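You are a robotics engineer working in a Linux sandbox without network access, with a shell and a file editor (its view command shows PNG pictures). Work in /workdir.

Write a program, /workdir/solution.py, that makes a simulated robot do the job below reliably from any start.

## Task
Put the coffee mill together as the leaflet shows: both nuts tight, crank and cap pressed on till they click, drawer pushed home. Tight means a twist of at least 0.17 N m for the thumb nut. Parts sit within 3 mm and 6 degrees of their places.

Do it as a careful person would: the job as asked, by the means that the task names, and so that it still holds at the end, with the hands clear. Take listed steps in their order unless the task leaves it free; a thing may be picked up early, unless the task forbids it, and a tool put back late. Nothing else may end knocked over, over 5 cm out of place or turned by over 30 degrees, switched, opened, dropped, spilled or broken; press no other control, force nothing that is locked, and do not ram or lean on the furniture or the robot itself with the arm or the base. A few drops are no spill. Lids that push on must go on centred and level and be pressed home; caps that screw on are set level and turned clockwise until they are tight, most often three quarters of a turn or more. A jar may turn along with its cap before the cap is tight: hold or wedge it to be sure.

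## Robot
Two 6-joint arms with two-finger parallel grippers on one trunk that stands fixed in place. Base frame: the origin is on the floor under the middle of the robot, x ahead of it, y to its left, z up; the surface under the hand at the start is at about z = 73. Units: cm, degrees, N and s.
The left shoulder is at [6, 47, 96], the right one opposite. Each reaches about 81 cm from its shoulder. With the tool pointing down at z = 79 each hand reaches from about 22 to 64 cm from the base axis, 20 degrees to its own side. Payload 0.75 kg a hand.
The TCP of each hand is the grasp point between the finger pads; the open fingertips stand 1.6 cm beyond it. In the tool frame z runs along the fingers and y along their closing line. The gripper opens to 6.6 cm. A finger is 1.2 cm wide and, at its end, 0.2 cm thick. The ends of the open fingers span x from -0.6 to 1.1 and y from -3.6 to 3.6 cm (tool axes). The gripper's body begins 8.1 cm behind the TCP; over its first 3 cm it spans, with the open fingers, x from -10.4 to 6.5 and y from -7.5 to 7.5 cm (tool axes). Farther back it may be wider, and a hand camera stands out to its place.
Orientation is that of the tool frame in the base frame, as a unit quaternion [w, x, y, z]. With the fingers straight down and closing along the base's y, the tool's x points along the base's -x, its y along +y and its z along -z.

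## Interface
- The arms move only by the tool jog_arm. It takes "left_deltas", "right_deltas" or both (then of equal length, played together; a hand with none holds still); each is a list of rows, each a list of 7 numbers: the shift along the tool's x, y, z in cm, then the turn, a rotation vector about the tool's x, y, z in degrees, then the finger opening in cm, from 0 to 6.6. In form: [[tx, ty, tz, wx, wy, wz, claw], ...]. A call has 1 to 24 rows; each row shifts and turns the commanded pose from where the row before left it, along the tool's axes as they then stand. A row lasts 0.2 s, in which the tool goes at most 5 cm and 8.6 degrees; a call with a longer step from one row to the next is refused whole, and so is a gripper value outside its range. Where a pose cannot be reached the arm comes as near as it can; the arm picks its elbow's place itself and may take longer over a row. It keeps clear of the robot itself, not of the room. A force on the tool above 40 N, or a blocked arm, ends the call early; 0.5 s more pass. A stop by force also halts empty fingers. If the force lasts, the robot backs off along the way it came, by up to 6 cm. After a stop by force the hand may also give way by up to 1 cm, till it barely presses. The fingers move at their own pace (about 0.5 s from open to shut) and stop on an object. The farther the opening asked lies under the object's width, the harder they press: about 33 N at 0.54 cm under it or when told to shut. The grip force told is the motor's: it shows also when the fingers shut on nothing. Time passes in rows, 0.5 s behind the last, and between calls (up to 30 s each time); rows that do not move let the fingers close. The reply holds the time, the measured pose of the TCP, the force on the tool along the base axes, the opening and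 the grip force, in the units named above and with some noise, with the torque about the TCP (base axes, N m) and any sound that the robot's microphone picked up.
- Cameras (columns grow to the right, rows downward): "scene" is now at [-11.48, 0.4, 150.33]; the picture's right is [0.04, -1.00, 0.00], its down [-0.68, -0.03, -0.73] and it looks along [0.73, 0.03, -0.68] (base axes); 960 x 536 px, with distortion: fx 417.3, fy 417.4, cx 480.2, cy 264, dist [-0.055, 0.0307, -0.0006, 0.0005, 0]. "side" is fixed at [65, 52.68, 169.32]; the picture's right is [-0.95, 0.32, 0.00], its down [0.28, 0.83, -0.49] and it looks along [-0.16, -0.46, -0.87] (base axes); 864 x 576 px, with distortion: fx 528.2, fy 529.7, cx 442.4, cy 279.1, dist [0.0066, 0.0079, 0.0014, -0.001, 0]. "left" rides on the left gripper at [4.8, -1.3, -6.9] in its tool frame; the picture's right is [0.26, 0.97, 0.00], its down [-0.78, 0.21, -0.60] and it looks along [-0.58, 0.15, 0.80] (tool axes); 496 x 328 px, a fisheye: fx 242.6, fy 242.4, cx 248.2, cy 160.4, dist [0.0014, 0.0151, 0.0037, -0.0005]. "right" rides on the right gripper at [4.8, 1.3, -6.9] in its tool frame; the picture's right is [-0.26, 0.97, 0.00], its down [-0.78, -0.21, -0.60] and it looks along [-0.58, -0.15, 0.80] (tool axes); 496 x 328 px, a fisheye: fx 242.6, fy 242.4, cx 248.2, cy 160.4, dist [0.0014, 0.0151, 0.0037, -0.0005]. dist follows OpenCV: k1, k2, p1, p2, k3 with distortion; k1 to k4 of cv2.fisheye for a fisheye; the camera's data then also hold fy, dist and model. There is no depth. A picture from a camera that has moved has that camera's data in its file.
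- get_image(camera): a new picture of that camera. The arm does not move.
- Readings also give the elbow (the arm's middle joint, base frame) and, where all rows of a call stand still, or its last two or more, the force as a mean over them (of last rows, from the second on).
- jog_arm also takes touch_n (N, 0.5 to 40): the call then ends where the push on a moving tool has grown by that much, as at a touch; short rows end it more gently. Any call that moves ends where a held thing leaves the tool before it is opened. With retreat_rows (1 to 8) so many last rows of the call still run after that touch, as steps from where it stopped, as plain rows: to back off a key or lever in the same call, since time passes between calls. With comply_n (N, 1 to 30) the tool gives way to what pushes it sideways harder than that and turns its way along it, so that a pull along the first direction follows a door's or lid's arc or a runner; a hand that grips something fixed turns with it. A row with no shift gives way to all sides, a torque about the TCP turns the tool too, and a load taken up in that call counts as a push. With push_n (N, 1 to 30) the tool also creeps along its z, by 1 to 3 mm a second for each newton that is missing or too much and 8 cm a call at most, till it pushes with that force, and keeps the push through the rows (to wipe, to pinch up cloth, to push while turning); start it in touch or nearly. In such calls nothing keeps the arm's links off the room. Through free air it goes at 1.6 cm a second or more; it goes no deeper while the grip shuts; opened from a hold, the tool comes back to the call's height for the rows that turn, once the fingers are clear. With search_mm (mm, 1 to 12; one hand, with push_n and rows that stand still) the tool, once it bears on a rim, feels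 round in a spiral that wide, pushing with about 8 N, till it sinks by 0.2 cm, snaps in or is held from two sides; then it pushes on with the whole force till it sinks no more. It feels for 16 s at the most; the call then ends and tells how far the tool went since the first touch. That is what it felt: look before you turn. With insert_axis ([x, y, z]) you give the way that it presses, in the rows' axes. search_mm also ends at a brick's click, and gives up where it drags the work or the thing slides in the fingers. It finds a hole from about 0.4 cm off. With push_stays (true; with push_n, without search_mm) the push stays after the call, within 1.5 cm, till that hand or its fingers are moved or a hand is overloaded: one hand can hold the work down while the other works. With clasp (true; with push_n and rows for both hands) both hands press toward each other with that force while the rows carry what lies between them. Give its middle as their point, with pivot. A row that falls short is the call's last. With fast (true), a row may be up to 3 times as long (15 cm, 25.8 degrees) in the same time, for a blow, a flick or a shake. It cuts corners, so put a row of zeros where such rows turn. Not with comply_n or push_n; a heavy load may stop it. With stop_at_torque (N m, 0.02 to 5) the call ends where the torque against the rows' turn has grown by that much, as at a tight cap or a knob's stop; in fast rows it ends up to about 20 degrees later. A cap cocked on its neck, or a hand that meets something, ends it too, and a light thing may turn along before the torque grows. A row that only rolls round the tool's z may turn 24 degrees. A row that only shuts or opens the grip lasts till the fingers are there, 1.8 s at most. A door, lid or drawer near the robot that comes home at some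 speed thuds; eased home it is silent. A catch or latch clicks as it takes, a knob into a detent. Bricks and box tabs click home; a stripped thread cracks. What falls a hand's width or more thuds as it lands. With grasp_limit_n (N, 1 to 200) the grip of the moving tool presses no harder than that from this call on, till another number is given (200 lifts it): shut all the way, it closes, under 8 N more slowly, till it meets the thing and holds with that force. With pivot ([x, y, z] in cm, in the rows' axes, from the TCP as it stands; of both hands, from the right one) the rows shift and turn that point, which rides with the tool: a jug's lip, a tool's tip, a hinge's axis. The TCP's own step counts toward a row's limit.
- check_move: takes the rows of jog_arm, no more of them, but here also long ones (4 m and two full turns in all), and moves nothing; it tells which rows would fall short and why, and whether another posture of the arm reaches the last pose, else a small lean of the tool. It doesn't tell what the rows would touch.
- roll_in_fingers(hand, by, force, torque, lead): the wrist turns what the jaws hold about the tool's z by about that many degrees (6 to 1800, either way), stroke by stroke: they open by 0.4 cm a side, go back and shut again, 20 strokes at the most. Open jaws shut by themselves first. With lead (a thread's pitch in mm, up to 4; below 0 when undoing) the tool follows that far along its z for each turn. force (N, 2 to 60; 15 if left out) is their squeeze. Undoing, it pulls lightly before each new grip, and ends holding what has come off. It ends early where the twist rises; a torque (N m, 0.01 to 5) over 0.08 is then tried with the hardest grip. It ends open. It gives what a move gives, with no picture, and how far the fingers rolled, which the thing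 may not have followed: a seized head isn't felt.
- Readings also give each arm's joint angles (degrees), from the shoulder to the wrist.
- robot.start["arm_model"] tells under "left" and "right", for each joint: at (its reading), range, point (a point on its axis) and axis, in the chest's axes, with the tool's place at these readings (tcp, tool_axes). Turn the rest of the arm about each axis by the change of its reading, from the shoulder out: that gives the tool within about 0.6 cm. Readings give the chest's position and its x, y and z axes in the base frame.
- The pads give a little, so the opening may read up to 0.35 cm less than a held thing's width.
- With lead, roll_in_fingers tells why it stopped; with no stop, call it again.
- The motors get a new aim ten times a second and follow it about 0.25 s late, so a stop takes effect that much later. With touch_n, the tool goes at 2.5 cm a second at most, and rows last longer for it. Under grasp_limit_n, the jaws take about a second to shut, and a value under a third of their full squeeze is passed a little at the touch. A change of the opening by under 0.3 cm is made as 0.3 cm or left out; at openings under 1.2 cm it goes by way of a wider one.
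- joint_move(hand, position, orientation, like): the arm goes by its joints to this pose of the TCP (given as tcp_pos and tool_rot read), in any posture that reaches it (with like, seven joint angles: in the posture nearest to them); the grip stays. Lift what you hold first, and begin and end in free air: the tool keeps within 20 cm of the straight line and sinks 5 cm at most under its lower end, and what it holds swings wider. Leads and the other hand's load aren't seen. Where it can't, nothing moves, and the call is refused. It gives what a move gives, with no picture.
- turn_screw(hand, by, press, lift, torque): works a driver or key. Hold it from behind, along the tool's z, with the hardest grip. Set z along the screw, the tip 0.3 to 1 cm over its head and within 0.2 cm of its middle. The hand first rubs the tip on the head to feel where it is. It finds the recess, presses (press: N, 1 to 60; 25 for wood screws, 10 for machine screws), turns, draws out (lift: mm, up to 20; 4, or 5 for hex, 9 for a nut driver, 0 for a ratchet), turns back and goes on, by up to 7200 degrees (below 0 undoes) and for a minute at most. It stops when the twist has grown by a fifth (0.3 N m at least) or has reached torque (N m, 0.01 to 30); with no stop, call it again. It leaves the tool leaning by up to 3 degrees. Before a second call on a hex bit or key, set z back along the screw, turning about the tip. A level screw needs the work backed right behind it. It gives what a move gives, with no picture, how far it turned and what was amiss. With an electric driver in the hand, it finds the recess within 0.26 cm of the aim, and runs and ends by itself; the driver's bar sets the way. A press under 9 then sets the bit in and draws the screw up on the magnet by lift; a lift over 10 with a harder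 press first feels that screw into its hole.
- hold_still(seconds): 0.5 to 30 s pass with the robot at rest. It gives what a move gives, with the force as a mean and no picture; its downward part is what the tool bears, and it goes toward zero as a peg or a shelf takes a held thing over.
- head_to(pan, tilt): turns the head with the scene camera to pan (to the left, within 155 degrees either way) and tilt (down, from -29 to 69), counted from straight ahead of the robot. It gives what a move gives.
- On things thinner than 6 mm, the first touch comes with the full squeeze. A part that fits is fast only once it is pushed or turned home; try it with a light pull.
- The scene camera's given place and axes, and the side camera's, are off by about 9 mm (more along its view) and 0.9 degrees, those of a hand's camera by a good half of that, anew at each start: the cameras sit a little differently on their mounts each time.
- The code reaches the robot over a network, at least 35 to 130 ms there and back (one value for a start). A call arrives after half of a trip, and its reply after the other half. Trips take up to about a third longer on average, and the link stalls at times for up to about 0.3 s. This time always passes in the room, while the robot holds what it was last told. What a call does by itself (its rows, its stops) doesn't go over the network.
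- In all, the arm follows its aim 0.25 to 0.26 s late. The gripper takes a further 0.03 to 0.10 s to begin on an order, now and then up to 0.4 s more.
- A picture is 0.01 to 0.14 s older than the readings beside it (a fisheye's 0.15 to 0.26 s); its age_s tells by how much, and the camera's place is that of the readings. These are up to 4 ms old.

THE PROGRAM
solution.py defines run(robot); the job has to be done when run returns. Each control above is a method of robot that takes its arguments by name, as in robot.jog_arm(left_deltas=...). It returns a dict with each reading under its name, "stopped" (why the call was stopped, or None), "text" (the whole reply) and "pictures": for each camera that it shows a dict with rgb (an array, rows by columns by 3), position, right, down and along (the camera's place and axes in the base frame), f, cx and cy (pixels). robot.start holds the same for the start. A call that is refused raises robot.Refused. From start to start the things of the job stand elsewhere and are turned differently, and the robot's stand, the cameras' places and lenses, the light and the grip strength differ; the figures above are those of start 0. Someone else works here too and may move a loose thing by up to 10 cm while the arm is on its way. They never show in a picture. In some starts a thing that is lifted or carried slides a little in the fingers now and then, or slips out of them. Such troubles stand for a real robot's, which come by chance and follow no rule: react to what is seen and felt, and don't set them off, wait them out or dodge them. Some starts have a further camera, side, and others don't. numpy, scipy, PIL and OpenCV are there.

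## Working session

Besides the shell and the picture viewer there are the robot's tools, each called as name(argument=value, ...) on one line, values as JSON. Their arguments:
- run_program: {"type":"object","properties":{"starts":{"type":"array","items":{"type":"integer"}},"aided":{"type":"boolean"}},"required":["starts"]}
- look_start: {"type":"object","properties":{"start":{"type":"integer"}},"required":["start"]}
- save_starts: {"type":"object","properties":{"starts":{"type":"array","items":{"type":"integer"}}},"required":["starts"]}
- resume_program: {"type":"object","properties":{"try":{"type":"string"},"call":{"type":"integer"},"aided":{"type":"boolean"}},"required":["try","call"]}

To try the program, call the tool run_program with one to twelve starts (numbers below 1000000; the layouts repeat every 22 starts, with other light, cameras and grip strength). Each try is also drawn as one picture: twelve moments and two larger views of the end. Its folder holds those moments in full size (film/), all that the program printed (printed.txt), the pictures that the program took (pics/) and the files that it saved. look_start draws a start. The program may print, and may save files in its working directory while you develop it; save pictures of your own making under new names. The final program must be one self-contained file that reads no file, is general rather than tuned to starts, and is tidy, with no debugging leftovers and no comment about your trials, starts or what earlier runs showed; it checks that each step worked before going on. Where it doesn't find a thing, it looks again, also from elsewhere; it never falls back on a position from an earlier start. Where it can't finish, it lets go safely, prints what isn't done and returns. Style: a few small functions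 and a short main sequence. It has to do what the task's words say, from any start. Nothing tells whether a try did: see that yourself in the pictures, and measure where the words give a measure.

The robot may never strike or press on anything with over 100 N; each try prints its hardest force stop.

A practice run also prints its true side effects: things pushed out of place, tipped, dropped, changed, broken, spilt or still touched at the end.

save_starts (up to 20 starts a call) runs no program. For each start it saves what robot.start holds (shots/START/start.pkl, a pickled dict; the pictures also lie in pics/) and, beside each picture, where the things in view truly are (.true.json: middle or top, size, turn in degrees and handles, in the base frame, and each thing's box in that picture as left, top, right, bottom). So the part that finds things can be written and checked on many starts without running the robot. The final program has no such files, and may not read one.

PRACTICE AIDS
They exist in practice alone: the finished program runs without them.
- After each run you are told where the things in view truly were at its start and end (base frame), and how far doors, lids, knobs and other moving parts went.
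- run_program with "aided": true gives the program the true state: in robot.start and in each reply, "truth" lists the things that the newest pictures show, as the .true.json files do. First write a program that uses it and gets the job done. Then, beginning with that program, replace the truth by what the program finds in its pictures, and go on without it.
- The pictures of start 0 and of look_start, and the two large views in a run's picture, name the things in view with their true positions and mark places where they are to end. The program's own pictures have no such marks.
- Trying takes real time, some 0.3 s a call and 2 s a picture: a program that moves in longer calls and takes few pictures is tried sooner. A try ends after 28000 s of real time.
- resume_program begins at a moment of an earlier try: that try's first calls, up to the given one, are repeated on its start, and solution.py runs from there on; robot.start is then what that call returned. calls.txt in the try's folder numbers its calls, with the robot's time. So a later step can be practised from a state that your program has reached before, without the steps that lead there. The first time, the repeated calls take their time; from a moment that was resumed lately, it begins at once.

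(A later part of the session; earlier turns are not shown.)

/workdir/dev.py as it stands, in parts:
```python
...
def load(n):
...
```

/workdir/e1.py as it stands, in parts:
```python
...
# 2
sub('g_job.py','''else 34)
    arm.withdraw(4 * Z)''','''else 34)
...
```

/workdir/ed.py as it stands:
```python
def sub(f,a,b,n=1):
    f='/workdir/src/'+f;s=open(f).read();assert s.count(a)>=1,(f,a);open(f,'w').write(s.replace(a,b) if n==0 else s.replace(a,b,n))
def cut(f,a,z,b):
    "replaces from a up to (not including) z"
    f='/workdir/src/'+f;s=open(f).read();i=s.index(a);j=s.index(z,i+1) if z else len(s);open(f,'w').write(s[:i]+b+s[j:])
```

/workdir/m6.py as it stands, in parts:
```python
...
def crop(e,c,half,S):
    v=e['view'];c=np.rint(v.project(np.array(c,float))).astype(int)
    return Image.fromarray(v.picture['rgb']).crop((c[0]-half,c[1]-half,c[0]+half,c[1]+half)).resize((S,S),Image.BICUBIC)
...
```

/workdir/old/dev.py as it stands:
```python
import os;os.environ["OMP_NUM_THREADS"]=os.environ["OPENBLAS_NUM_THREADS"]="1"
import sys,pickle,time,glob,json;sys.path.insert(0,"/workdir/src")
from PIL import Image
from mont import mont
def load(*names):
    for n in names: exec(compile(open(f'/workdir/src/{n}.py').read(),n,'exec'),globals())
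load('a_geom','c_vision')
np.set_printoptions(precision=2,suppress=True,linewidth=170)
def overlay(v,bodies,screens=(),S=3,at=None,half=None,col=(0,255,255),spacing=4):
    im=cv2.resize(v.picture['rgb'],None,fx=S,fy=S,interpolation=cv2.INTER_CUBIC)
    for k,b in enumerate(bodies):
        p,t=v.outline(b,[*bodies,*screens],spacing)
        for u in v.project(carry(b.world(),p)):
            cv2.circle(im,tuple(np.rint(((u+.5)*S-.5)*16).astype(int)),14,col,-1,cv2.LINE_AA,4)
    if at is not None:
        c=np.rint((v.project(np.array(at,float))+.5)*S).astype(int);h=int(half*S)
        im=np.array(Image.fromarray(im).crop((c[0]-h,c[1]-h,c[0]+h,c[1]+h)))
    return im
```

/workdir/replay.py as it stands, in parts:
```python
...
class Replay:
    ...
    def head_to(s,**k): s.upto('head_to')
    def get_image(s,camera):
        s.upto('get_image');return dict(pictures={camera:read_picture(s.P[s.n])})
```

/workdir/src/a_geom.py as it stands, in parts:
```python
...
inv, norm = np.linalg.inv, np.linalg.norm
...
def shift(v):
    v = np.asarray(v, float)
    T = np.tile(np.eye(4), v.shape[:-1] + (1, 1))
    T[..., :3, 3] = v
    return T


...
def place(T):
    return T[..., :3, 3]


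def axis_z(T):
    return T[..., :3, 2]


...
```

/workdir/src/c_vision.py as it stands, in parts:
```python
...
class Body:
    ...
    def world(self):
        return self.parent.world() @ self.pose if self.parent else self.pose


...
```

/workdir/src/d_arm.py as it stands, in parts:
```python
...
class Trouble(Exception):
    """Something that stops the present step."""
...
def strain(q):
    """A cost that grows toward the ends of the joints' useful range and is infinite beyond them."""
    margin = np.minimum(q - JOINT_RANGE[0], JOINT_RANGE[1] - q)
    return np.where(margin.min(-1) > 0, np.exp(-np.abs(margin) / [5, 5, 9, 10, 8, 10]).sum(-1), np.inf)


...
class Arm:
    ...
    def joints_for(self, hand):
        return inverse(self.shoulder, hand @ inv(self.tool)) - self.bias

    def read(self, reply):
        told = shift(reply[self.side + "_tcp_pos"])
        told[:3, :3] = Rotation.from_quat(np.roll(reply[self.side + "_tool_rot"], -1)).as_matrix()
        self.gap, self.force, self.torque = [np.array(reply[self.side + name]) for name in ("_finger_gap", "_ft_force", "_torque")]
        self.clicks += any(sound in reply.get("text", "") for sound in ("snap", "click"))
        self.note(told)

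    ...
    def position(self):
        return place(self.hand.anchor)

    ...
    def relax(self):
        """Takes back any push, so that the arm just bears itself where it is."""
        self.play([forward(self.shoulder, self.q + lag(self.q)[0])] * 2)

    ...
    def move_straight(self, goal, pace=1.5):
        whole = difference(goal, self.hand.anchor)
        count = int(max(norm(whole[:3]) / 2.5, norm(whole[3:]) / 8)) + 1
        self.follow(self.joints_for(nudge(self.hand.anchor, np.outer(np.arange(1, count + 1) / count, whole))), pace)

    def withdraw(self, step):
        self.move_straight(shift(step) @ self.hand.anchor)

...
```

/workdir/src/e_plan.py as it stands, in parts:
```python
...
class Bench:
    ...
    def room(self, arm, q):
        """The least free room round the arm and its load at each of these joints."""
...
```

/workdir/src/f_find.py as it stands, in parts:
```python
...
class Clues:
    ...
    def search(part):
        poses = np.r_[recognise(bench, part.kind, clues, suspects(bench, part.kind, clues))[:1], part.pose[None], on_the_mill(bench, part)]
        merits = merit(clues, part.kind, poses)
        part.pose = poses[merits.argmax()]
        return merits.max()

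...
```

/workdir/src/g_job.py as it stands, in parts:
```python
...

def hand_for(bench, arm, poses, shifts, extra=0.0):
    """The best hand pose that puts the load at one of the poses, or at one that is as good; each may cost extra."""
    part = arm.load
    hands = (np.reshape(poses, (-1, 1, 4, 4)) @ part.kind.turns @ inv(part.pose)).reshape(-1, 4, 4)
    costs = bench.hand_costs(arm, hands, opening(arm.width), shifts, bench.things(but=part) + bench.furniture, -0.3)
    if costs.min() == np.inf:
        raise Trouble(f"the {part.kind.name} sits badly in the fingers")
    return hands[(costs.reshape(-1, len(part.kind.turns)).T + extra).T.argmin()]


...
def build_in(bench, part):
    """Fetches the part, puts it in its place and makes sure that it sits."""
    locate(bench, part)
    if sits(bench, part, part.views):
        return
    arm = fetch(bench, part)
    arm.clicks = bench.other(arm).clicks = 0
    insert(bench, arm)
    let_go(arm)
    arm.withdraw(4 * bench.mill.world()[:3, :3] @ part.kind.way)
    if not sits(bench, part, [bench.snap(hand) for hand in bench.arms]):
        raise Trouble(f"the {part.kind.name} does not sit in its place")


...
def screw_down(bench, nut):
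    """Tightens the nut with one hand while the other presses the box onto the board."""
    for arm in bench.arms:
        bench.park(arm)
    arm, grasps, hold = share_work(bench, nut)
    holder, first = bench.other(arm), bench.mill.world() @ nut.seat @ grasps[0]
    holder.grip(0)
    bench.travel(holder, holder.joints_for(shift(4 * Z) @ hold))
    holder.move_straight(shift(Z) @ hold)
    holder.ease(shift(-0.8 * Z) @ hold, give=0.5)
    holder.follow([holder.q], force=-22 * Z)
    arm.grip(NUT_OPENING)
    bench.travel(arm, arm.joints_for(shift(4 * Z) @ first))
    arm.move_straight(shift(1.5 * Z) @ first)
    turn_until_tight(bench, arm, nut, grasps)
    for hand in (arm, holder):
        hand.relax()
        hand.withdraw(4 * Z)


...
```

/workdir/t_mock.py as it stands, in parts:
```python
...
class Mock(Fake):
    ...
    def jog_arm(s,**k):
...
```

View /workdir/runs/045_start160/film.png

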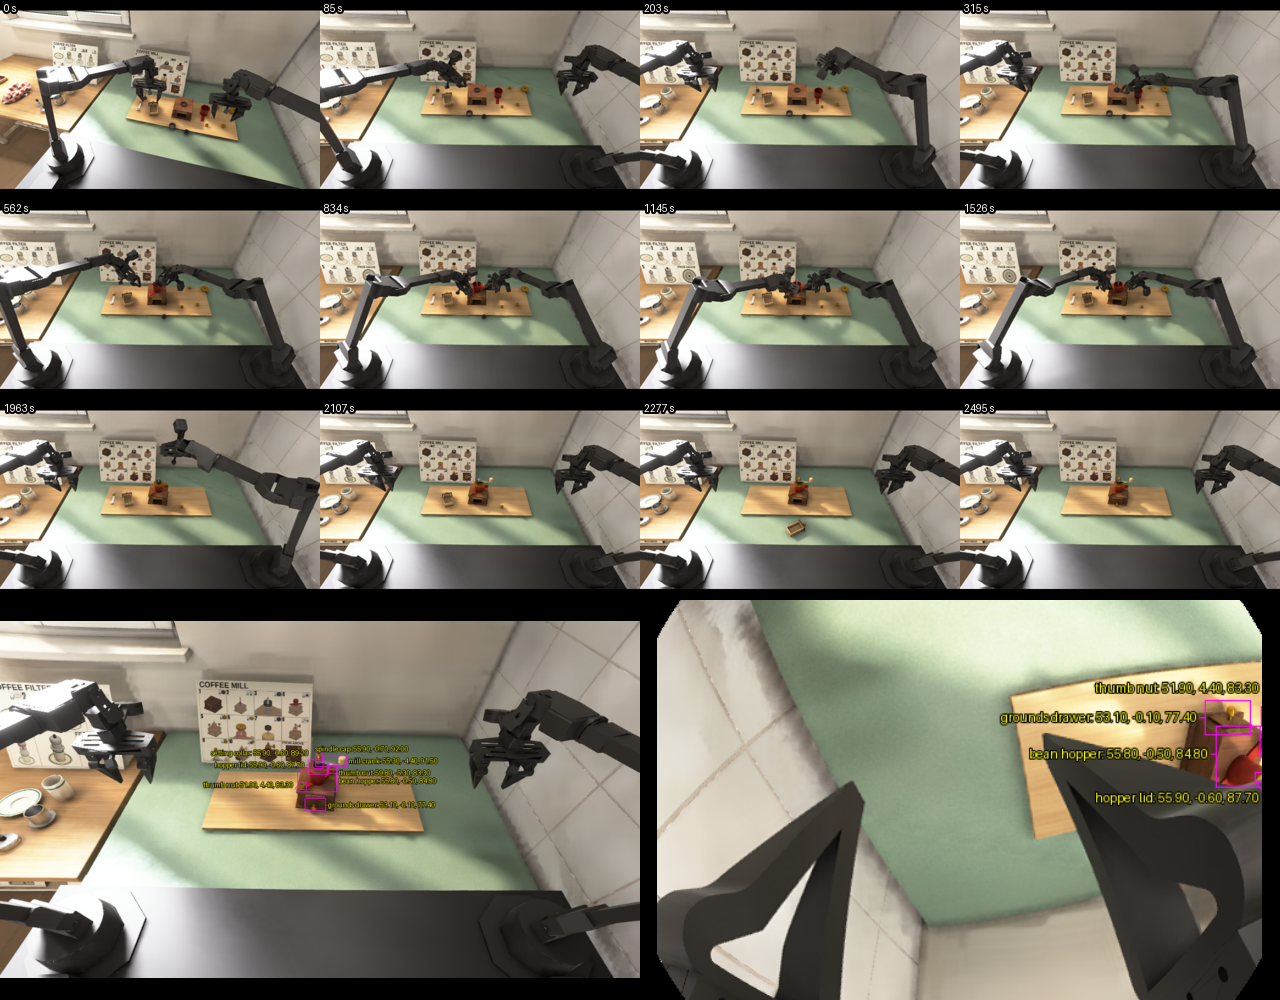

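```bash
cd /workdir && python3 - <<'E'
import json,glob,os
run='045_start160'
calls=[l.split() for l in open(f'runs/{run}/calls.txt')]
fs={int(os.path.basename(f).split('_')[0]):f for f in glob.glob(f'runs/{run}/pics/*.json')}
out=[];prev=0
for c in calls:
    n,t,name=int(c[0]),float(c[1]),c[-1]
    if name=='head_to': out.append(f'\nHEAD {n} t={t:.0f}:')
    elif name=='get_image' and n in fs:
        p=json.load(open(fs[n]));s=os.path.basename(fs[n]).split('_')[1][0]
        if s!='s': out.append('%d%s(%.0f,%.0f,%.0f)'%(n,s,*p['position']))
print(' '.join(out))
E
```

```text
HEAD 3 t=9: 12r(29,-39,111) 14r(29,-39,111) 20l(34,-1,99) 23l(46,30,100) 35l(35,2,93) 45l(39,11,93) 57r(47,-28,101) 79r(42,-13,93) 
HEAD 85 t=213: 86l(36,40,108) 
HEAD 87 t=236: 88l(47,41,105) 101r(47,-33,105) 126l(57,38,85) 145l(52,7,91) 
HEAD 149 t=321: 154r(46,-10,89) 183l(41,12,86) 187l(33,6,85) 219l(51,7,95) 220r(42,-9,96) 224r(42,-9,96) 
HEAD 229 t=430: 230r(39,-8,90) 233l(51,7,87) 242l(51,7,87) 257l(52,7,90) 269r(53,-24,92) 277r(59,-16,88) 293l(43,12,97) 
HEAD 322 t=576: 326r(55,-2,97) 339r(55,-2,96) 356r(55,-2,100) 369r(62,-31,85) 376r(54,-18,81) 418l(51,20,87) 473l(43,5,89) 484l(43,5,89) 
HEAD 590 t=1182: 623l(43,6,88) 
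HEAD 661 t=1304: 700r(55,-12,85) 788r(60,-8,93) 799r(60,-8,93) 810r(60,-8,93) 821r(60,-8,93) 
HEAD 873 t=1767: 
HEAD 952 t=1864: 967l(57,16,97) 983l(56,16,93) 988r(46,-2,92) 989l(56,16,93) 1015r(33,-4,85) 1028r(29,-3,77) 
HEAD 1033 t=1969: 1034r(29,-3,80) 1043l(57,14,94) 1053l(57,14,94) 
HEAD 1132 t=2107: 1136l(50,6,92) 1149l(50,6,91) 
HEAD 1214 t=2219: 
HEAD 1251 t=2277: 1282l(41,15,90) 1327r(35,-3,88) 1373l(45,14,92) 
HEAD 1379 t=2475:
```

```bash
cd /workdir && sed -n '618,702p' runs/045_start160/calls.txt | tr '\n' ';'; echo; ls runs/045_start160/film; awk '/> screw_down/{c++} c==2' runs/044_start148/log.txt | head -48 | cut -c1-170
```

```text
618 1232.2 s jog_arm;619 1234.2 s jog_arm;620 1235.5 s jog_arm;621 1240.7 s jog_arm;622 1242.2 s jog_arm;623 1242.3 s get_image;624 1242.5 s get_image;625 1243.6 s jog_arm;626 1244.4 s jog_arm;627 1245.3 s jog_arm;628 1245.4 s get_image;629 1245.6 s get_image;630 1246.8 s jog_arm;631 1247.6 s jog_arm;632 1248.4 s jog_arm;633 1249.3 s jog_arm;634 1250.1 s jog_arm;635 1250.3 s get_image;636 1250.5 s get_image;637 1268.1 s jog_arm;638 1269.2 s jog_arm;639 1269.4 s get_image;640 1269.5 s get_image;641 1275.2 s get_image;642 1275.3 s get_image;643 1276.5 s jog_arm;644 1277.4 s jog_arm;645 1278.3 s jog_arm;646 1279.2 s jog_arm;647 1279.3 s get_image;648 1279.5 s get_image;649 1280.8 s jog_arm;650 1282.0 s jog_arm;651 1284.5 s jog_arm;652 1284.6 s get_image;653 1284.7 s get_image;654 1290.1 s jog_arm;655 1291.7 s jog_arm;656 1292.8 s jog_arm;657 1293.8 s jog_arm;658 1294.9 s jog_arm;659 1297.1 s jog_arm;660 1302.7 s jog_arm;661 1303.9 s head_to;662 1304.0 s get_image;663 1305.6 s jog_arm;664 1310.9 s jog_arm;665 1311.0 s get_image;666 1312.5 s jog_arm;667 1318.0 s jog_arm;668 1323.0 s jog_arm;669 1324.0 s jog_arm;670 1324.2 s get_image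;671 1330.0 s jog_arm;672 1331.0 s jog_arm;673 1333.8 s jog_arm;674 1339.3 s jog_arm;675 1340.2 s jog_arm;676 1342.0 s jog_arm;677 1342.9 s jog_arm;678 1343.7 s jog_arm;679 1344.6 s jog_arm;680 1345.8 s jog_arm;681 1347.1 s jog_arm;682 1352.6 s jog_arm;683 1354.2 s jog_arm;684 1355.7 s jog_arm;685 1355.8 s get_image;686 1356.8 s jog_arm;687 1357.8 s jog_arm;688 1358.6 s jog_arm;689 1359.4 s jog_arm;690 1361.7 s jog_arm;691 1363.8 s jog_arm;692 1366.1 s jog_arm;693 1368.2 s jog_arm;694 1370.4 s jog_arm;695 1372.5 s jog_arm;696 1374.8 s jog_arm;697 1376.8 s jog_arm;698 1379.0 s jog_arm;699 1381.1 s jog_arm;700 1381.2 s get_image;701 1383.8 s jog_arm;702 1386.1 s jog_arm;
00_0s.png
01_85s.png
02_203s.png
03_315s.png
04_562s.png
05_834s.png
06_1145s.png
07_1526s.png
08_1963s.png
09_2107s.png
10_2277s.png
11_2495s.png
 635 1458  120 > screw_down 
 636 1458  120    jog l 6 claw 6.6  pos [50.25, 4.62, 98.1] F [8.3, -11.4, -3.8] M [-0.1, 0.19, -0.21] gap 6.57 0.0 
 636 1458  120    followed left q [-56.  29.  88.  85.  39.  -1.] miss [-0.06  0.15  0.26  0.41 -0.01 -0.38] [-0.07 -0.   -0.26]
 637 1460  120    jog l 23 claw 6.6  pos [33.28, 40.14, 103.73] F [8.3, -1.9, 2.4] M [0.01, -0.28, -0.01] gap 6.57 0.1 
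 637 1460  120    followed left q [-14. -14. 109.  -0.  86. -13.] miss [ 0.07 -0.36  0.42  0.05 -0.    0.17] [-0.2   0.11 -0.04]
 638 1460  120    jog r 6 claw 3.8  pos [58.5, -5.56, 98.06] F [15.8, 8.9, -1.4] M [-0.05, -0.07, 0.0] gap 3.78 0.1 
 638 1460  120    followed right q [ 31.  40.  60.  42.  42. 117.] miss [-0.12  1.   -1.34 -0.07  0.27 -0.09] [ 0.38  0.11 -0.22]
 639 1461  121    jog r 24 claw 3.8  pos [33.5, -39.69, 103.58] F [7.5, 2.3, 0.9] M [0.11, -0.27, -0.02] gap 3.78 0.2 
 640 1462  121    jog r 1 claw 3.8  pos [33.38, -39.78, 103.56] F [7.4, 2.7, 0.5] M [0.09, -0.26, -0.03] gap 3.78 0.0 
 640 1462  121    followed right q [ 14. -14. 110.   1.  85.  13.] miss [-0.08  0.02 -0.22 -0.11  0.18 -0.  ] [ 0.04 -0.07  0.1 ]
 640 1462  121 > share_work 
 641 1463  121    jog l 2 claw 0.0  pos [33.1, 40.22, 103.66] F [7.4, -0.9, 1.8] M [-0.11, -0.06, 0.01] gap 0.0 23.0 
 642 1465  122    jog l 24 claw 0.0  pos [54.09, 10.0, 90.19] F [-12.4, 7.9, -0.3] M [0.19, 0.15, -0.14] gap 0.0 22.7 
 643 1465  122    jog l 4 claw 0.0  pos [54.57, 6.01, 87.08] F [-13.6, 8.9, 1.7] M [0.17, 0.2, -0.14] gap 0.0 23.3 
 643 1465  122    followed left q [ -34.   48.   56.  -24.   54. -130.] miss [ 0.12  0.54 -1.   -0.    0.3   0.1 ] [ 0.28 -0.05  0.02]
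 644 1466  122    jog l 6 claw 0.0  pos [54.78, 5.96, 83.93] F [-0.8, 0.5, 3.3] M [0.19, 0.18, -0.13] gap 0.0 23.5 
 644 1466  122    followed left q [ -34.   51.   57.  -26.   51. -128.] miss [-0.   -0.19  0.06  0.07 -0.13 -0.09] [ 0.05 -0.01  0.17]
 645 1466  122    jog l 1 claw 0.0  pos [54.77, 5.97, 83.51] F [-3.8, 1.8, 3.7] M [0.15, 0.21, -0.12] gap 0.0 22.7 
 646 1466  122    jog l 1 claw 0.0  pos [54.86, 5.94, 83.45] F [-5.4, 3.9, 6.5] M [0.17, 0.17, -0.22] gap 0.0 22.2 
 647 1467  122    jog l 1 claw 0.0  pos [55.02, 5.83, 83.44] F [2.5, -2.0, 6.7] M [0.12, 0.15, -0.11] gap 0.0 22.3 
 647 1467  122   eased False 3 [ 0.05 -0.01 -1.63] left [-0.19  0.12 -1.14  0.35  0.38  0.12]
 648 1468  122    jog l 3 claw 0.0  pos [55.07, 5.83, 83.44] F [6.0, -3.4, 24.8] M [0.05, 0.08, -0.15] gap 0.0 22.8 
 648 1468  122    followed left q [ -34.   52.   57.  -26.   50. -127.] miss [-0.02  0.07 -0.2   0.14  0.35 -0.11] [-0.05 -0.   -0.  ]
 649 1469  122    jog r 2 claw 3.4  pos [33.23, -39.92, 103.57] F [3.8, 1.1, 0.6] M [0.1, -0.02, -0.01] gap 3.36 0.2 
 650 1475  122    jog r 24 claw 3.4  pos [58.21, -8.42, 94.06] F [-12.2, -7.1, -0.5] M [-0.14, 0.15, 0.17] gap 3.36 0.0 
 651 1476  122    jog r 4 claw 3.4  pos [59.65, -4.69, 91.23] F [-12.3, -7.6, 1.2] M [-0.17, 0.15, 0.2] gap 3.36 0.1 
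 651 1476  122    followed right q [ 30.  52.  48.  41.  50. 116.] miss [-0.09 -0.14  0.16  0.12  0.11  0.21] [-0.01 -0.09  0.06]
 652 1477  122    jog r 2 claw 3.4  pos [59.8, -4.61, 88.78] F [-13.9, -7.9, 0.8] M [0.09, -0.02, -0.06] gap 3.36 0.0 
 652 1477  122    followed right q [ 30.  55.  47.  41.  50. 116.] miss [-0.03 -0.09  0.38 -0.15  0.05 -0.27] [-0.09 -0.12 -0.19]
 653 1479  122    jog r 6 claw 3.4  pos [59.65, -4.65, 86.12] F [1.2, 1.3, 4.1] M [-0.13, 0.15, 0.2] gap 3.36 0.2 
 653 1479  122    followed right q [ 30.  56.  49.  43.  47. 113.] miss [-0.05  0.09 -0.26 -0.41  0.24  0.25] [ 0.05 -0.08 -0.03]
 654 1480  122   nut z 0.85 sup 0.72 true [ 4.4 -4.5  9.4] tilt 0 yaw -121.0 err [0.08 0.02 0.25] box 0.63 mill [ 0.24  0.33 -2.61]
 655 1481  122    jog r 1 claw 3.4  pos [59.7, -4.78, 85.71] F [-1.6, -0.4, 3.9] M [-0.09, 0.19, 0.18] gap 3.36 0.0 
 656 1481  122    jog r 1 claw 3.4  pos [59.8, -4.8, 85.47] F [0.0, 0.4, 2.8] M [-0.11, 0.17, 0.18] gap 3.36 0.2 
 657 1482  122    jog r 1 claw 3.4  pos [59.81, -4.8, 85.15] F [-1.0, -1.7, 3.3] M [-0.11, 0.2, 0.19] gap 3.36 0.0 
 658 1483  122    jog r 1 claw 3.4  pos [59.77, -4.87, 84.56] F [-5.2, -3.5, 2.8] M [0.0, 0.26, 0.18] gap 3.36 0.1 
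 659 1483  122    jog r 1 claw 3.4  pos [59.77, -4.87, 84.55] F [-2.8, -2.3, 2.2] M [-0.04, 0.23, 0.19] gap 3.36 0.1 
 660 1484  122    jog r 1 claw 3.4  pos [59.85, -4.85, 84.32] F [-1.1, -1.0, 3.1] M [-0.1, 0.23, 0.22] gap 3.36 0.1 
 660 1484  122   eased True 6 [ 0.15 -0.06 -1.72] left [-0.07  0.05  0.07  0.13 -0.15  0.14]
 661 1486  122    jog r 6 claw 3.4  pos [59.49, -4.62, 84.46] F [14.7, 9.5, -5.4] M [-0.09, 0.22, 0.11] gap 3.36 0.0 
 661 1486  122    followed right q [ 36.  50.  64.  25.  24. 146.] miss [-0.02  0.09  0.14  0.11 -0.3  -0.1 ] [ 0.02 -0.04 -0.13]
 662 1487  122    jog r 6 claw 3.4  pos [59.96, -4.86, 84.59] F [-14.0, -7.0, 1.3] M [-0.01, -0.22, -0.14] gap 3.36 0.1 
 662 1487  122    followed right q [ 30.  58.  48.  44.  46. 112.] miss [ 0.16 -0.24  0.86  0.27 -0.63 -0.36] [-0.17  0.06 -0.2 ]
 662 1487  122   stroke 3 3.4 0.0 0.11 3.36
 663 1488  122    jog r 1 claw 3.4  pos [59.96, -4.85, 84.6] F [-3.5, -2.0, 2.4] M [0.01, 0.15, 0.11] gap 3.36 0.1 
 664 1489  122    jog r 1 claw 3.4  pos [59.85, -4.94, 84.1] F [6.1, 3.3, 1.7] M [-0.15, 0.15, 0.19] gap 3.36 0.2 
 664 1489  122   eased True 2 [-0.17  0.06 -0.2 ] left [-0.07  0.14  0.29  0.24 -0.15 -0.11]
 665 1490  122    jog r 6 claw 3.4  pos [59.42, -4.5, 84.26] F [14.2, 8.9, -5.7] M [-0.05, 0.27, 0.1] gap 3.36 0.1 
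```

```bash
cd /workdir && cp solution.py bak/final_045.py && cat > solution.py <<'E'
def run(robot):
    print(robot.start.get("text"))
    print({k: v for k, v in robot.start.items() if k not in ("pictures", "text", "arm_model", "truth")})
    print(robot.hold_still(seconds=1)["text"])
    robot.head_to(pan=0, tilt=45)
    for camera in ("scene", "right", "side"):
        try: robot.get_image(camera=camera)
        except Exception as e: print(e)
E
```

```text
(no output)
```

resume_program(try="045_start160", call=655)

```text
start 160: the program ran to its end; ended at 1295 s after 5 calls; force stops 1, the hardest at 40 N; side effects: none; picture: runs/046_start160/film.png
truly, at the start (base frame, cm): burr spindle middle [61.7, 28.5, 79.5], turned 180.0 degrees; burr ring middle [42.0, 5.0, 75.3], turned 9.0 degrees; bean hopper middle [57.9, -13.9, 77.2], turned -6.0 degrees; hopper lid middle [64.5, -34.2, 75.4], turned -72.0 degrees; setting collar middle [40.4, -4.0, 74.4], turned -97.0 degrees; grounds drawer middle [53.1, 19.9, 76.4], turned 106.0 degrees; thumb nut middle [49.5, -26.2, 75.3], turned -137.0 degrees; thumb nut middle [65.3, -23.2, 75.3], turned 35.0 degrees; mill crank middle [53.7, 30.0, 76.1], turned 0.0 degrees; spindle cap middle [47.7, -15.9, 75.4], turned -110.0 degrees; mill box middle [55.5, 0.5, 79.1], turned -90.0 degrees; coffee mill board middle [54.5, 0.5, 73.7], turned -90.0 degrees
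truly, at the end (base frame, cm): burr spindle middle [55.4, 0.0, 87.1], turned 174.0 degrees; burr ring middle [55.4, -0.1, 83.6], turned 22.0 degrees; bean hopper middle [55.4, -0.1, 84.8], turned -53.0 degrees; hopper lid middle [64.5, -34.2, 75.4], turned -72.0 degrees; setting collar middle [40.1, -4.0, 74.3], turned -94.0 degrees; grounds drawer middle [53.1, 19.9, 76.4], turned 106.0 degrees; thumb nut middle [59.1, -5.0, 83.9], turned -22.0 degrees; thumb nut middle [51.6, 5.0, 83.3], turned 15.0 degrees; mill crank middle [53.7, 30.0, 76.1], turned 0.0 degrees; spindle cap middle [47.7, -15.9, 75.4], turned -110.0 degrees; mill box middle [55.4, 0.0, 79.1], turned -98.0 degrees; coffee mill board middle [54.5, 0.5, 73.7], turned -90.0 degrees; coffee mill leaflet middle [82.1, 22.8, 86.3], turned -93.0 degrees
]
right_elbow: [28.2, -33.39, 111.99]
right joints allow a turn about the tool's z of: [250.0, -90.0]
chest position: [-0.01, 0.0, 95.99]
chest axes: [[1.0, 0.0, 0.0], [0.0, 1.0, 0.0], [0.0, 0.0, 1.0]]
head pan, tilt: [0.0, 48.1]
stops so far: 1, the hardest at 40 N
stopped in row 5 (right hand): the force on the tool passed its limit at 40 N (the readings are from after the stop); the commanded pose is now the measured one
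{'stopped': 'stopped in row 5 (right hand): the force on the tool passed its limit at 40 N (the readings are from after the stop); the commanded pose is now the measured one', 'time_s': 1291.7, 'left_tcp_pos': [34.48, 40.6, 103.83], 'left_tool_rot': [0.012, 0.032, 0.999, 0.03], 'left_ft_force': [2.2, -1.6, 2.5], 'left_torque': [0.14, 0.2, -0.02], 'left_finger_gap': 6.58, 'left_finger_force': 0.1, 'left_joint angles': [15.2, -12.8, 0.0, 108.2, -3.7, 84.2, 11.8], 'left_elbow': [5.21, 47.19, 126.59], 'right_tcp_pos': [58.15, -4.99, 86.96], 'right_tool_rot': [0.384, -0.525, 0.729, 0.213], 'right_ft_force': [-6.4, -4.1, 0.6], 'right_torque': [0.02, 0.03, -0.05], 'right_finger_gap': 3.81, 'right_finger_force': 0.0, 'right_joint angles': [31.4, 47.3, 0.0, 67.9, 57.4, 30.9, -82.2], 'right_elbow': [28.2, -33.39, 111.99], "right joints allow a turn about the tool's z of": [250.0, -90.0], 'chest position': [-0.01, 0.0, 95.99], 'chest axes': [[1.0, 0.0, 0.0], [0.0, 1.0, 0.0], [0.0, 0.0, 1.0]], 'head pan, tilt': [0.0, 48.1], 'stops so far': '1, the hardest at 40 N', 'stopped in row 5 (right hand)': 'the force on the tool passed its limit at 40 N (the readings are from after the stop); the commanded pose is now the measured one'}
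time_s: 1293.3
left_tcp_pos: [34.48, 40.6, 103.82]
left_tool_rot: [0.012, 0.032, 0.999, 0.03]
left_ft_force: [1.6, -0.9, 2.0]
left_mean force: [2.44, -0.93, 2.3]
left_torque: [0.15, 0.19, 0.03]
left_finger_gap: 6.58
left_finger_force: 0.1
left_joint angles: [15.2, -12.9, 0.0, 108.2, -3.6, 84.2, 11.8]
left_elbow: [5.21, 47.19, 126.59]
right_tcp_pos: [58.17, -4.97, 87.01]
right_tool_rot: [0.385, -0.526, 0.728, 0.212]
right_ft_force: [-6.8, -4.0, 0.3]
right_mean force: [-6.78, -4.13, 0.08]
right_torque: [0.04, 0.0, -0.03]
right_finger_gap: 3.81
right_finger_force: 0.0
right_joint angles: [31.4, 47.3, 0.0, 67.8, 57.3, 31.0, -82.2]
right_elbow: [28.2, -33.39, 111.99]
chest position: [-0.01, 0.0, 95.99]
chest axes: [[1.0, 0.0, 0.0], [0.0, 1.0, 0.0], [0.0, 0.0, 1.0]]
head pan, tilt: [0.0, 48.1]
stops so far: 1, the hardest at 40 N
```

```bash
cd /workdir && cp bak/final_045.py solution.py; ls runs/046_start160 runs/046_start160/pics; python3 - <<'E'
from PIL import Image
import glob
fs=sorted(glob.glob('runs/046_start160/pics/*.png'));print(fs)
ims=[]
for f in fs[-3:]:
    im=Image.open(f).convert('RGB')
    if 'scene' in f: im=im.crop((400,170,640,330)).resize((720,480),Image.LANCZOS)
    else: im=im.resize((720,480))
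    ims.append(im)
W=Image.new('RGB',(720*2,480*2))
for i,im in enumerate(ims):W.paste(im,(720*(i%2),480*(i//2)))
W.save('v/a.png')
E
```

```text
runs/046_start160:
calls.txt
film
film.png
pics
printed.txt
solution.py

runs/046_start160/pics:
714_scene.json
714_scene.png
715_right.json
715_right.png
716_side.json
716_side.png
['runs/046_start160/pics/714_scene.png', 'runs/046_start160/pics/715_right.png', 'runs/046_start160/pics/716_side.png']
```

View /workdir/v/a.png

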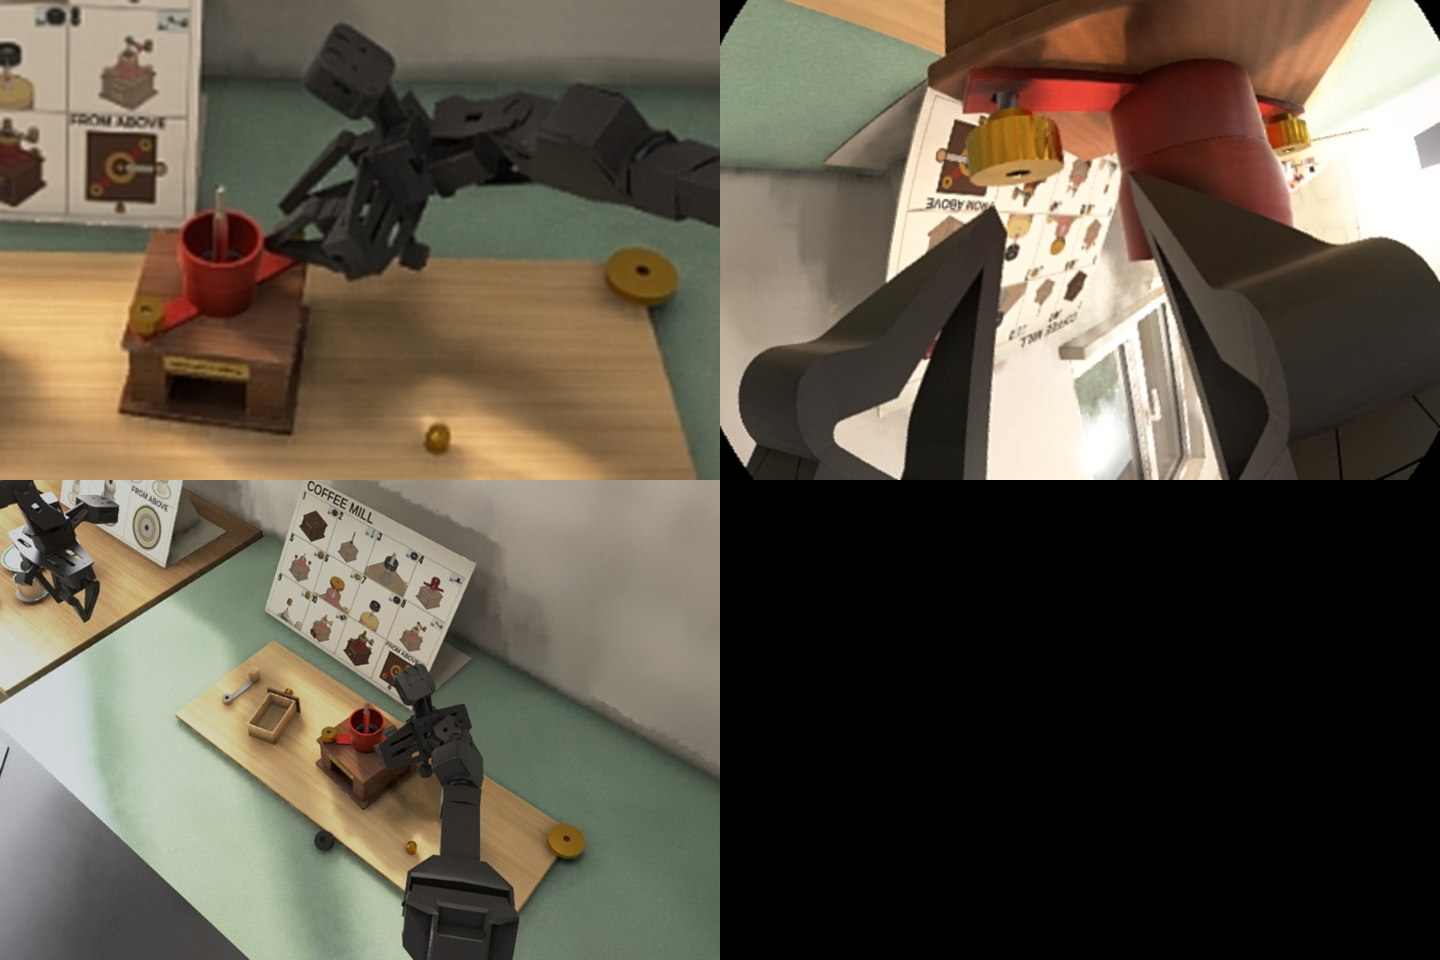

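```bash
cd /workdir && cat > solution.py <<'E'
def run(robot):
    print({k: v for k, v in robot.start.items() if k.startswith("right")})
    d = robot.hold_still(seconds=1)
    print({k: v for k, v in d.items() if k.startswith("right")})
    robot.head_to(pan=0, tilt=45)
    for camera in ("scene", "right", "side"):
        robot.get_image(camera=camera)
    print(robot.check_move(right_deltas=[[0, 0, 0, 0, 0, 0, 3.8]])["text"])
    d = robot.jog_arm(right_deltas=[[0, 0, 0, 0, 0, 0, 3.8]] * 2)
    print({k: v for k, v in d.items() if k.startswith("right")})
E
```

```text
(no output)
```

resume_program(try="045_start160", call=654)

```text
start 160: the program ran to its end; ended at 1295 s after 7 calls; force stops 0; side effects: mill hopper is still touched; picture: runs/047_start160/film.png
truly, at the start (base frame, cm): burr spindle middle [61.7, 28.5, 79.5], turned 180.0 degrees; burr ring middle [42.0, 5.0, 75.3], turned 9.0 degrees; bean hopper middle [57.9, -13.9, 77.2], turned -6.0 degrees; hopper lid middle [64.5, -34.2, 75.4], turned -72.0 degrees; setting collar middle [40.4, -4.0, 74.4], turned -97.0 degrees; grounds drawer middle [53.1, 19.9, 76.4], turned 106.0 degrees; thumb nut middle [49.5, -26.2, 75.3], turned -137.0 degrees; thumb nut middle [65.3, -23.2, 75.3], turned 35.0 degrees; mill crank middle [53.7, 30.0, 76.1], turned 0.0 degrees; spindle cap middle [47.7, -15.9, 75.4], turned -110.0 degrees; mill box middle [55.5, 0.5, 79.1], turned -90.0 degrees; coffee mill board middle [54.5, 0.5, 73.7], turned -90.0 degrees
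truly, at the end (base frame, cm): burr spindle middle [55.5, 0.1, 87.1], turned 175.0 degrees; burr ring middle [55.6, 0.0, 83.6], turned 23.0 degrees; bean hopper middle [55.5, 0.0, 84.8], turned -52.0 degrees; hopper lid middle [64.5, -34.2, 75.4], turned -72.0 degrees; setting collar middle [40.1, -4.0, 74.3], turned -94.0 degrees; grounds drawer middle [53.1, 19.9, 76.4], turned 106.0 degrees; thumb nut middle [59.3, -4.8, 83.9], turned -21.0 degrees; thumb nut middle [51.7, 5.0, 83.3], turned 16.0 degrees; mill crank middle [53.7, 30.0, 76.1], turned 0.0 degrees; spindle cap middle [47.7, -15.9, 75.4], turned -110.0 degrees; mill box middle [55.5, 0.1, 79.1], turned -97.0 degrees; coffee mill board middle [54.5, 0.5, 73.7], turned -90.0 degrees; coffee mill leaflet middle [82.1, 22.8, 86.3], turned -93.0 degrees
{'right_tcp_pos': [58.77, -4.4, 86.53], 'right_tool_rot': [0.39, -0.525, 0.725, 0.214], 'right_ft_force': [16.1, 5.4, -12.2], 'right_torque': [-0.22, -0.14, 0.07], 'right_finger_gap': 3.78, 'right_finger_force': 0.0, 'right_joint angles': [31.5, 49.3, 0.0, 65.1, 57.8, 31.0, -82.5], 'right_elbow': [28.7, -33.09, 110.99]}
{'right_tcp_pos': [58.78, -4.4, 86.66], 'right_tool_rot': [0.39, -0.526, 0.725, 0.215], 'right_ft_force': [14.9, 5.0, -12.1], 'right_mean force': [15.39, 5.18, -12.55], 'right_torque': [-0.23, -0.12, 0.11], 'right_finger_gap': 3.78, 'right_finger_force': 0.0, 'right_joint angles': [31.5, 49.2, 0.0, 65.1, 57.9, 31.0, -82.5], 'right_elbow': [28.69, -33.1, 111.09]}
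every row is in reach
{'right_tcp_pos': [58.93, -4.32, 87.84], 'right_tool_rot': [0.398, -0.523, 0.722, 0.215], 'right_ft_force': [9.7, 1.8, -7.1], 'right_mean force': [9.38, 1.64, -7.53], 'right_torque': [-0.15, -0.1, 0.09], 'right_finger_gap': 3.78, 'right_finger_force': 0.1, 'right_joint angles': [31.5, 48.3, 0.0, 65.1, 58.1, 31.0, -82.5], 'right_elbow': [28.51, -33.21, 111.5], "right joints allow a turn about the tool's z of": [250.0, -90.0]}
```

```bash
cd /workdir && cp bak/final_045.py solution.py && cat > t_b.py <<'E'
import glob,re,numpy as np,collections
R=collections.defaultdict(list)
for r in sorted(glob.glob('runs/04[124]_start*')):
    L=open(r+'/log.txt').read().split('\n');step=-1
    for i,l in enumerate(L):
        if 'CHECKPOINT' in l:
            if step in (3,4):
                fs=[k for k in range(i-6,i) if 'followed' in L[k]]
                for k,tag in zip(fs[-2:],('turner','holder')):
                    m=np.array(re.findall(r'\[([^]]*)\]',L[k])[-1].split(),float);R[tag].append((round(np.linalg.norm(m),2),r[5:]))
            step=int(l.split()[4])
        if '> let_go' in l:
            k=next((k for k in range(i,min(i+6,len(L))) if 'followed' in L[k]),None)
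            if k:
                m=np.array(re.findall(r'\[([^]]*)\]',L[k])[-1].split(),float)
                F=eval(re.search(r' F (\[[^]]*\])',L[k-1])[1])
                R[step].append((round(np.linalg.norm(m),2),r[5:],F[2]))
for k,v in R.items(): v.sort(reverse=True);print(k,len(v),'median',v[len(v)//2][0],[tuple(map(str,x)) for x in v[:4]])
E
python3 t_b.py
```

```text
0 37 median 0.23 [('0.51', '042_start109', '-6.0'), ('0.44', '044_start151', '-4.9'), ('0.42', '044_start149', '-2.7'), ('0.38', '041_start85', '-4.0')]
1 37 median 0.21 [('0.45', '044_start141', '-5.3'), ('0.43', '042_start115', '-5.4'), ('0.43', '041_start78', '-6.0'), ('0.39', '042_start111', '-5.6')]
2 37 median 0.39 [('0.72', '044_start149', '-4.7'), ('0.69', '041_start78', '-3.7'), ('0.59', '044_start132', '-4.8'), ('0.54', '042_start115', '-5.0')]
3 38 median 0.14 [('0.47', '041_start70', '-3.9'), ('0.39', '044_start140', '-4.5'), ('0.37', '042_start115', '-5.3'), ('0.36', '044_start146', '-6.1')]
turner 72 median 0.13 [('0.38', '042_start101'), ('0.31', '042_start121'), ('0.3', '042_start108'), ('0.29', '042_start113')]
holder 72 median 0.17 [('0.38', '042_start117'), ('0.36', '042_start103'), ('0.34', '041_start76'), ('0.31', '044_start145')]
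4 42 median 0.15 [('0.71', '041_start79', '-7.3'), ('0.49', '041_start85', '-5.8'), ('0.42', '041_start83', '-5.1'), ('0.32', '041_start70', '-5.6')]
5 37 median 0.15 [('0.32', '044_start151', '-5.1'), ('0.31', '044_start142', '-5.7'), ('0.29', '041_start85', '-6.1'), ('0.28', '041_start79', '-4.9')]
6 36 median 0.15 [('0.37', '041_start83', '-4.3'), ('0.36', '041_start76', '-5.1'), ('0.31', '042_start117', '-5.1'), ('0.3', '042_start123', '-5.6')]
7 94 median 0.17 [('2.71', '041_start79', '1.4'), ('0.54', '041_start76', '-5.7'), ('0.49', '044_start132', '-5.3'), ('0.47', '044_start145', '-5.3')]
8 35 median 0.17 [('0.41', '041_start76', '-4.7'), ('0.35', '044_start151', '-5.5'), ('0.35', '044_start142', '-2.9'), ('0.32', '042_start116', '-4.8')]
9 48 median 0.15 [('0.33', '041_start75', '-6.5'), ('0.31', '042_start111', '-5.8'), ('0.3', '044_start151', '-4.7'), ('0.29', '042_start117', '-6.0')]
```

```bash
cd /workdir && python3 - <<'E'
from ed import *
sub('g_job.py','''def hand_for(bench, arm''','''def back_off(bench, arm, way=Z):
    """Takes the empty hand clear along way, and back along its fingers too where that leaves it more room."""
    backs = np.array([0, 1.5, 3])
    goals = shift(np.multiply.outer([0.25, 0.5, 0.75, 1], 4 * way - np.outer(backs, axis_z(arm.hand.anchor)))) @ arm.hand.anchor
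    q = arm.joints_for(goals)
    goal = goals[-1, np.argmin((np.exp(-bench.room(arm, q) / 0.6) + 0.2 * strain(q)).sum(0) + 0.07 * backs)]
    arm.move_straight(goal)
    if norm(place(goal) - arm.position()) > 1.1:
        raise Trouble(f"the {arm.side} hand caught on the mill")


def hand_for(bench, arm''')
sub('g_job.py','''    arm.withdraw(4 * bench.mill.world()[:3, :3] @ part.kind.way)
    if not sits''','''    back_off(bench, arm, bench.mill.world()[:3, :3] @ part.kind.way)
    if not sits''')
sub('g_job.py','''        hand.relax()
        hand.withdraw(4 * Z)
''','''        hand.relax()
        back_off(bench, hand)
''')
E
sed -n 1,60p t_mock.py
```

```text
"""kinematic dry run: no pictures, no contact"""
import dev
from dev import *
class Mock(Fake):
    Refused=KeyError
    def __init__(s,n):
        super().__init__(n);s.state=dict(s.start);s.calls=0
    def attach(s,b): s.b=b;s.sent={a.side:a.sent for a in b.arms}
    def jog_arm(s,**k):
        side='left' if 'left_deltas' in k else 'right';arm=s.b.arms[side=='right'];T=s.sent[side];s.calls+=1;q=arm.q
        for r in k[side+'_deltas']:
            assert norm(r[:3])<=5 and norm(r[3:6])<=8.6 and 0<=r[6]<=6.6
            T=T@shift(r[:3])@turn(r[3:6]);a=inverse(arm.shoulder,T);sag,play=lag(a);q=np.clip(q,a-sag-play,a-sag+play)
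        P=forward(arm.shoulder,q)
        s.sent[side]=P if 'push_n' in k else T
        s.state.update({side+'_tcp_pos':place(P).tolist(),side+'_tool_rot':np.roll(Rotation.from_matrix(P[:3,:3]).as_quat(),1).tolist(),side+'_finger_gap':r[6] or s.width,'stopped':None,'text':'snap' if s.pressing else '',side+'_torque':[0,0,s.calls*.02]})
        return dict(s.state)
def fake_fit(sightings,*a):
    for v,b in sightings:b.support=.8;b.points=100
    return .8
def fake_best(sightings,body,poses,r):
    body.pose=poses[0 if body.kind is DRAWER and len(poses)>10 else -1 if len(poses)==2 and r[0]==6 and body.slack[0]==.4 else 0]
    return fake_fit(sightings)
dev.look_closely=lambda b,p:[None]
dev.fit,dev.best_fit=fake_fit,fake_best;dev.recentre=lambda v,b,r:b.pose;dev.locate=lambda b,p:loc(b,p);dev.overview=lambda b:[b.park(a) for a in b.arms]
def loc(b,p):
    dev.overview(b)
    if R.picked is p and norm(to_go(b,p))>3:
        r=min(p.kind.rests,key=lambda r:abs(r[2,2]-p.pose[2,2])+abs(r[2,1]-p.pose[2,1]));T=spin(Z,bearing(p.pose[:,0]))@r
        p.pose=resting(p.kind,T,np.r_[p.centre()[:2],place(b.board.pose)[2]+TABLE])
Bench.snap=lambda s,a:None
_pick=dev.pick
def pk(b,a,p,g,h): R.width=p.kind.widths[g];R.picked=p;print(' pick',a.side[0],end='');_pick(b,a,p,g,h)
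dev.pick=pk
_press=Arm.press
def pr(s,*a): R.pressing=1;r=_press(s,*a);R.pressing=0;return r
Arm.press=pr
_tr=dev.track
def tr(b,v,*a):
    _tr(b,v,*a)
    for p in b.seated():
        if p.kind is NUT and not a:p.pose=p.goal
dev.track=tr
_sh=dev.shove
def sh(b,s):print(' shove',s,end='');_sh(b,s)
dev.shove=sh
_tt=dev.turn_until_tight
def tt(b,a,n,g):print(' turn',a.side[0],len(g)-1,'tilt %.0f'%angle_between(axis_z(g[0]),-Z),'elbow',a.joints_for(b.mill.world()@n.goal@g)[[0,-1],2].round(),'pitch',a.joints_for(b.mill.world()@n.goal@g)[[0,-1],4].round(),end='');R.width=2.4;_tt(b,a,n,g)
dev.turn_until_tight=tt
for n in map(int,sys.argv[1:]):
    R=Mock(n);R.pressing=0;R.picked=None;R.width=0;b=Bench(R);R.attach(b);b.board.pose=pickle.load(open(f'data/{n}.pkl','rb'))['bench']['board'];G=pickle.load(open(f'data/gt{n}.pkl','rb'))
    for p in b.parts:
        g=[g for g in G if g['name']==p.kind.name and g['idx'][0]==0][0];G=[h for h in G if h is not g];p.pose=g['pose']
    for p in b.parts:
        t=time.time();print(n,p.kind.name,end='');persist(b,assemble,p);print(' calls',R.calls,'%.0fs'%(time.time()-t))

    try: persist(b,square_crank)
    except Trouble: pass
    persist(b,put_back);print(' box',place(b.mill.pose))
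```

```bash
cd /workdir && sed 's/^for n in map/_bo=dev.back_off\ndef bo(b,a,way=Z):\n    p,z=a.position(),axis_z(a.hand.anchor);q=a.joints_for(shift(np.multiply.outer([0.25,0.5,0.75,1],4*way-np.outer([0,1.5,3],z)))@a.hand.anchor);r=b.room(a,q).min(0);_bo(b,a,way);print(" [back %.1f"%(-(a.position()-p-4*way)@z),r,end="]")\ndev.back_off=bo\nfor n in map/; s/^    try: persist(b,square_crank)/    try: pass/' t_mock.py > t_m2.py && timeout 560 python3 t_m2.py 6 13 2 2>&1 | cut -c1-230
```

```text
6 burr spindle pick l [back -0.0 [0.78 0.72 0.72]] calls 33 1s
6 burr ring pick l [back 3.0 [0.67 0.66 0.71]] calls 85 2s
6 bean hopper pick r [back 3.0 [0.41 0.43 0.4 ]] calls 144 2s
6 thumb nut pick r [back 3.0 [0.7  0.67 0.75]] turn l 5 tilt 26 elbow [66. 66.] pitch [46. 46.] [back 3.0 [0.47 0.52 0.71]] [back 3.0 [-0.61 -0.19 -0.07]] calls 244 5s
6 thumb nut pick r [back 3.0 [0.7  0.69 0.78]] turn r 4 tilt 60 elbow [51. 77.] pitch [52. 16.] [back 3.0 [0.51 0.48 0.56]] [back 3.0 [-1.18 -1.03 -0.86]] calls 341 3s
6 hopper lid pick r [back 3.0 [0.42 0.43 0.56]] calls 397 1s
6 setting collar pick r [back 3.0 [0.69 0.78 0.95]] calls 448 2s
6 mill crank pick l [back 3.0 [0.76 0.88 1.08]] calls 510 1s
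6 spindle cap pick r [back 1.5 [0.77 0.83 0.97]] calls 564 1s
6 grounds drawer pick l [back -0.0 [0.78 0.74 0.72]] calls 659 2s
 box [0. 0. 0.]
13 burr spindle pick l [back 3.0 [0.8  0.72 0.72]] calls 35 1s
13 burr ring pick l [back 3.0 [0.66 0.72 0.86]] calls 88 1s
13 bean hopper pick r [back 3.0 [0.43 0.43 0.4 ]] calls 142 1s
13 thumb nut pick r [back 3.0 [0.69 0.69 0.78]] turn l 5 tilt 36 elbow [61. 62.] pitch [39. 37.] [back 3.0 [0.47 0.5  0.66]] [back 3.0 [-1.12 -0.85 -0.78]] calls 237 4s
13 thumb nut pick r [back 3.0 [0.69 0.68 0.78]] turn r 4 tilt 48 elbow [51. 76.] pitch [56. 21.] [back 3.0 [0.48 0.48 0.6 ]] [back 3.0 [-0.95 -0.63 -0.46]] calls 337 4s
13 hopper lid pick r [back 3.0 [0.41 0.41 0.52]] calls 392 2s
13 setting collar pick r [back 3.0 [0.7  0.81 1.  ]] calls 441 2s
13 mill crank pick l pick r pick l [back 3.0 [0.79 0.9  1.09]] calls 557 5s
13 spindle cap shove 6 pick r [back 3.0 [0.78 0.85 1.  ]] calls 635 1s
13 grounds drawer pick r [back -0.0 [0.76 0.73 0.72]] calls 734 2s
 shove -5.924529883425447 box [0. 0. 0.]
2 burr spindle pick l [back -0.0 [0.78 0.72 0.72]] calls 35 1s
2 burr ring pick l [back 3.0 [0.67 0.66 0.71]] calls 87 1s
2 bean hopper pick r [back 3.0 [0.44 0.43 0.4 ]] calls 142 1s
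2 thumb nut pick r [back 3.0 [0.69 0.68 0.77]] turn l 5 tilt 26 elbow [67. 67.] pitch [46. 46.] [back 3.0 [0.47 0.52 0.71]] [back 3.0 [-0.63 -0.21 -0.09]] calls 241 4s
2 thumb nut pick r [back 3.0 [0.69 0.67 0.74]] turn r 3 tilt 50 elbow [49. 66.] pitch [46. 20.] [back 3.0 [0.48 0.48 0.59]] [back 3.0 [-0.86 -0.66 -0.7 ]] calls 338 3s
2 hopper lid pick r [back 3.0 [0.41 0.41 0.52]] calls 397 1s
2 setting collar pick r [back 3.0 [0.7  0.81 1.  ]] calls 449 2s
2 mill crank pick l [back 3.0 [0.77 0.91 1.12]] calls 512 1s
2 spindle cap pick r [back 3.0 [0.78 0.85 1.  ]] calls 569 2s
2 grounds drawer pick l [back -0.0 [0.77 0.73 0.72]] calls 663 2s
 box [0. 0. 0.]
```

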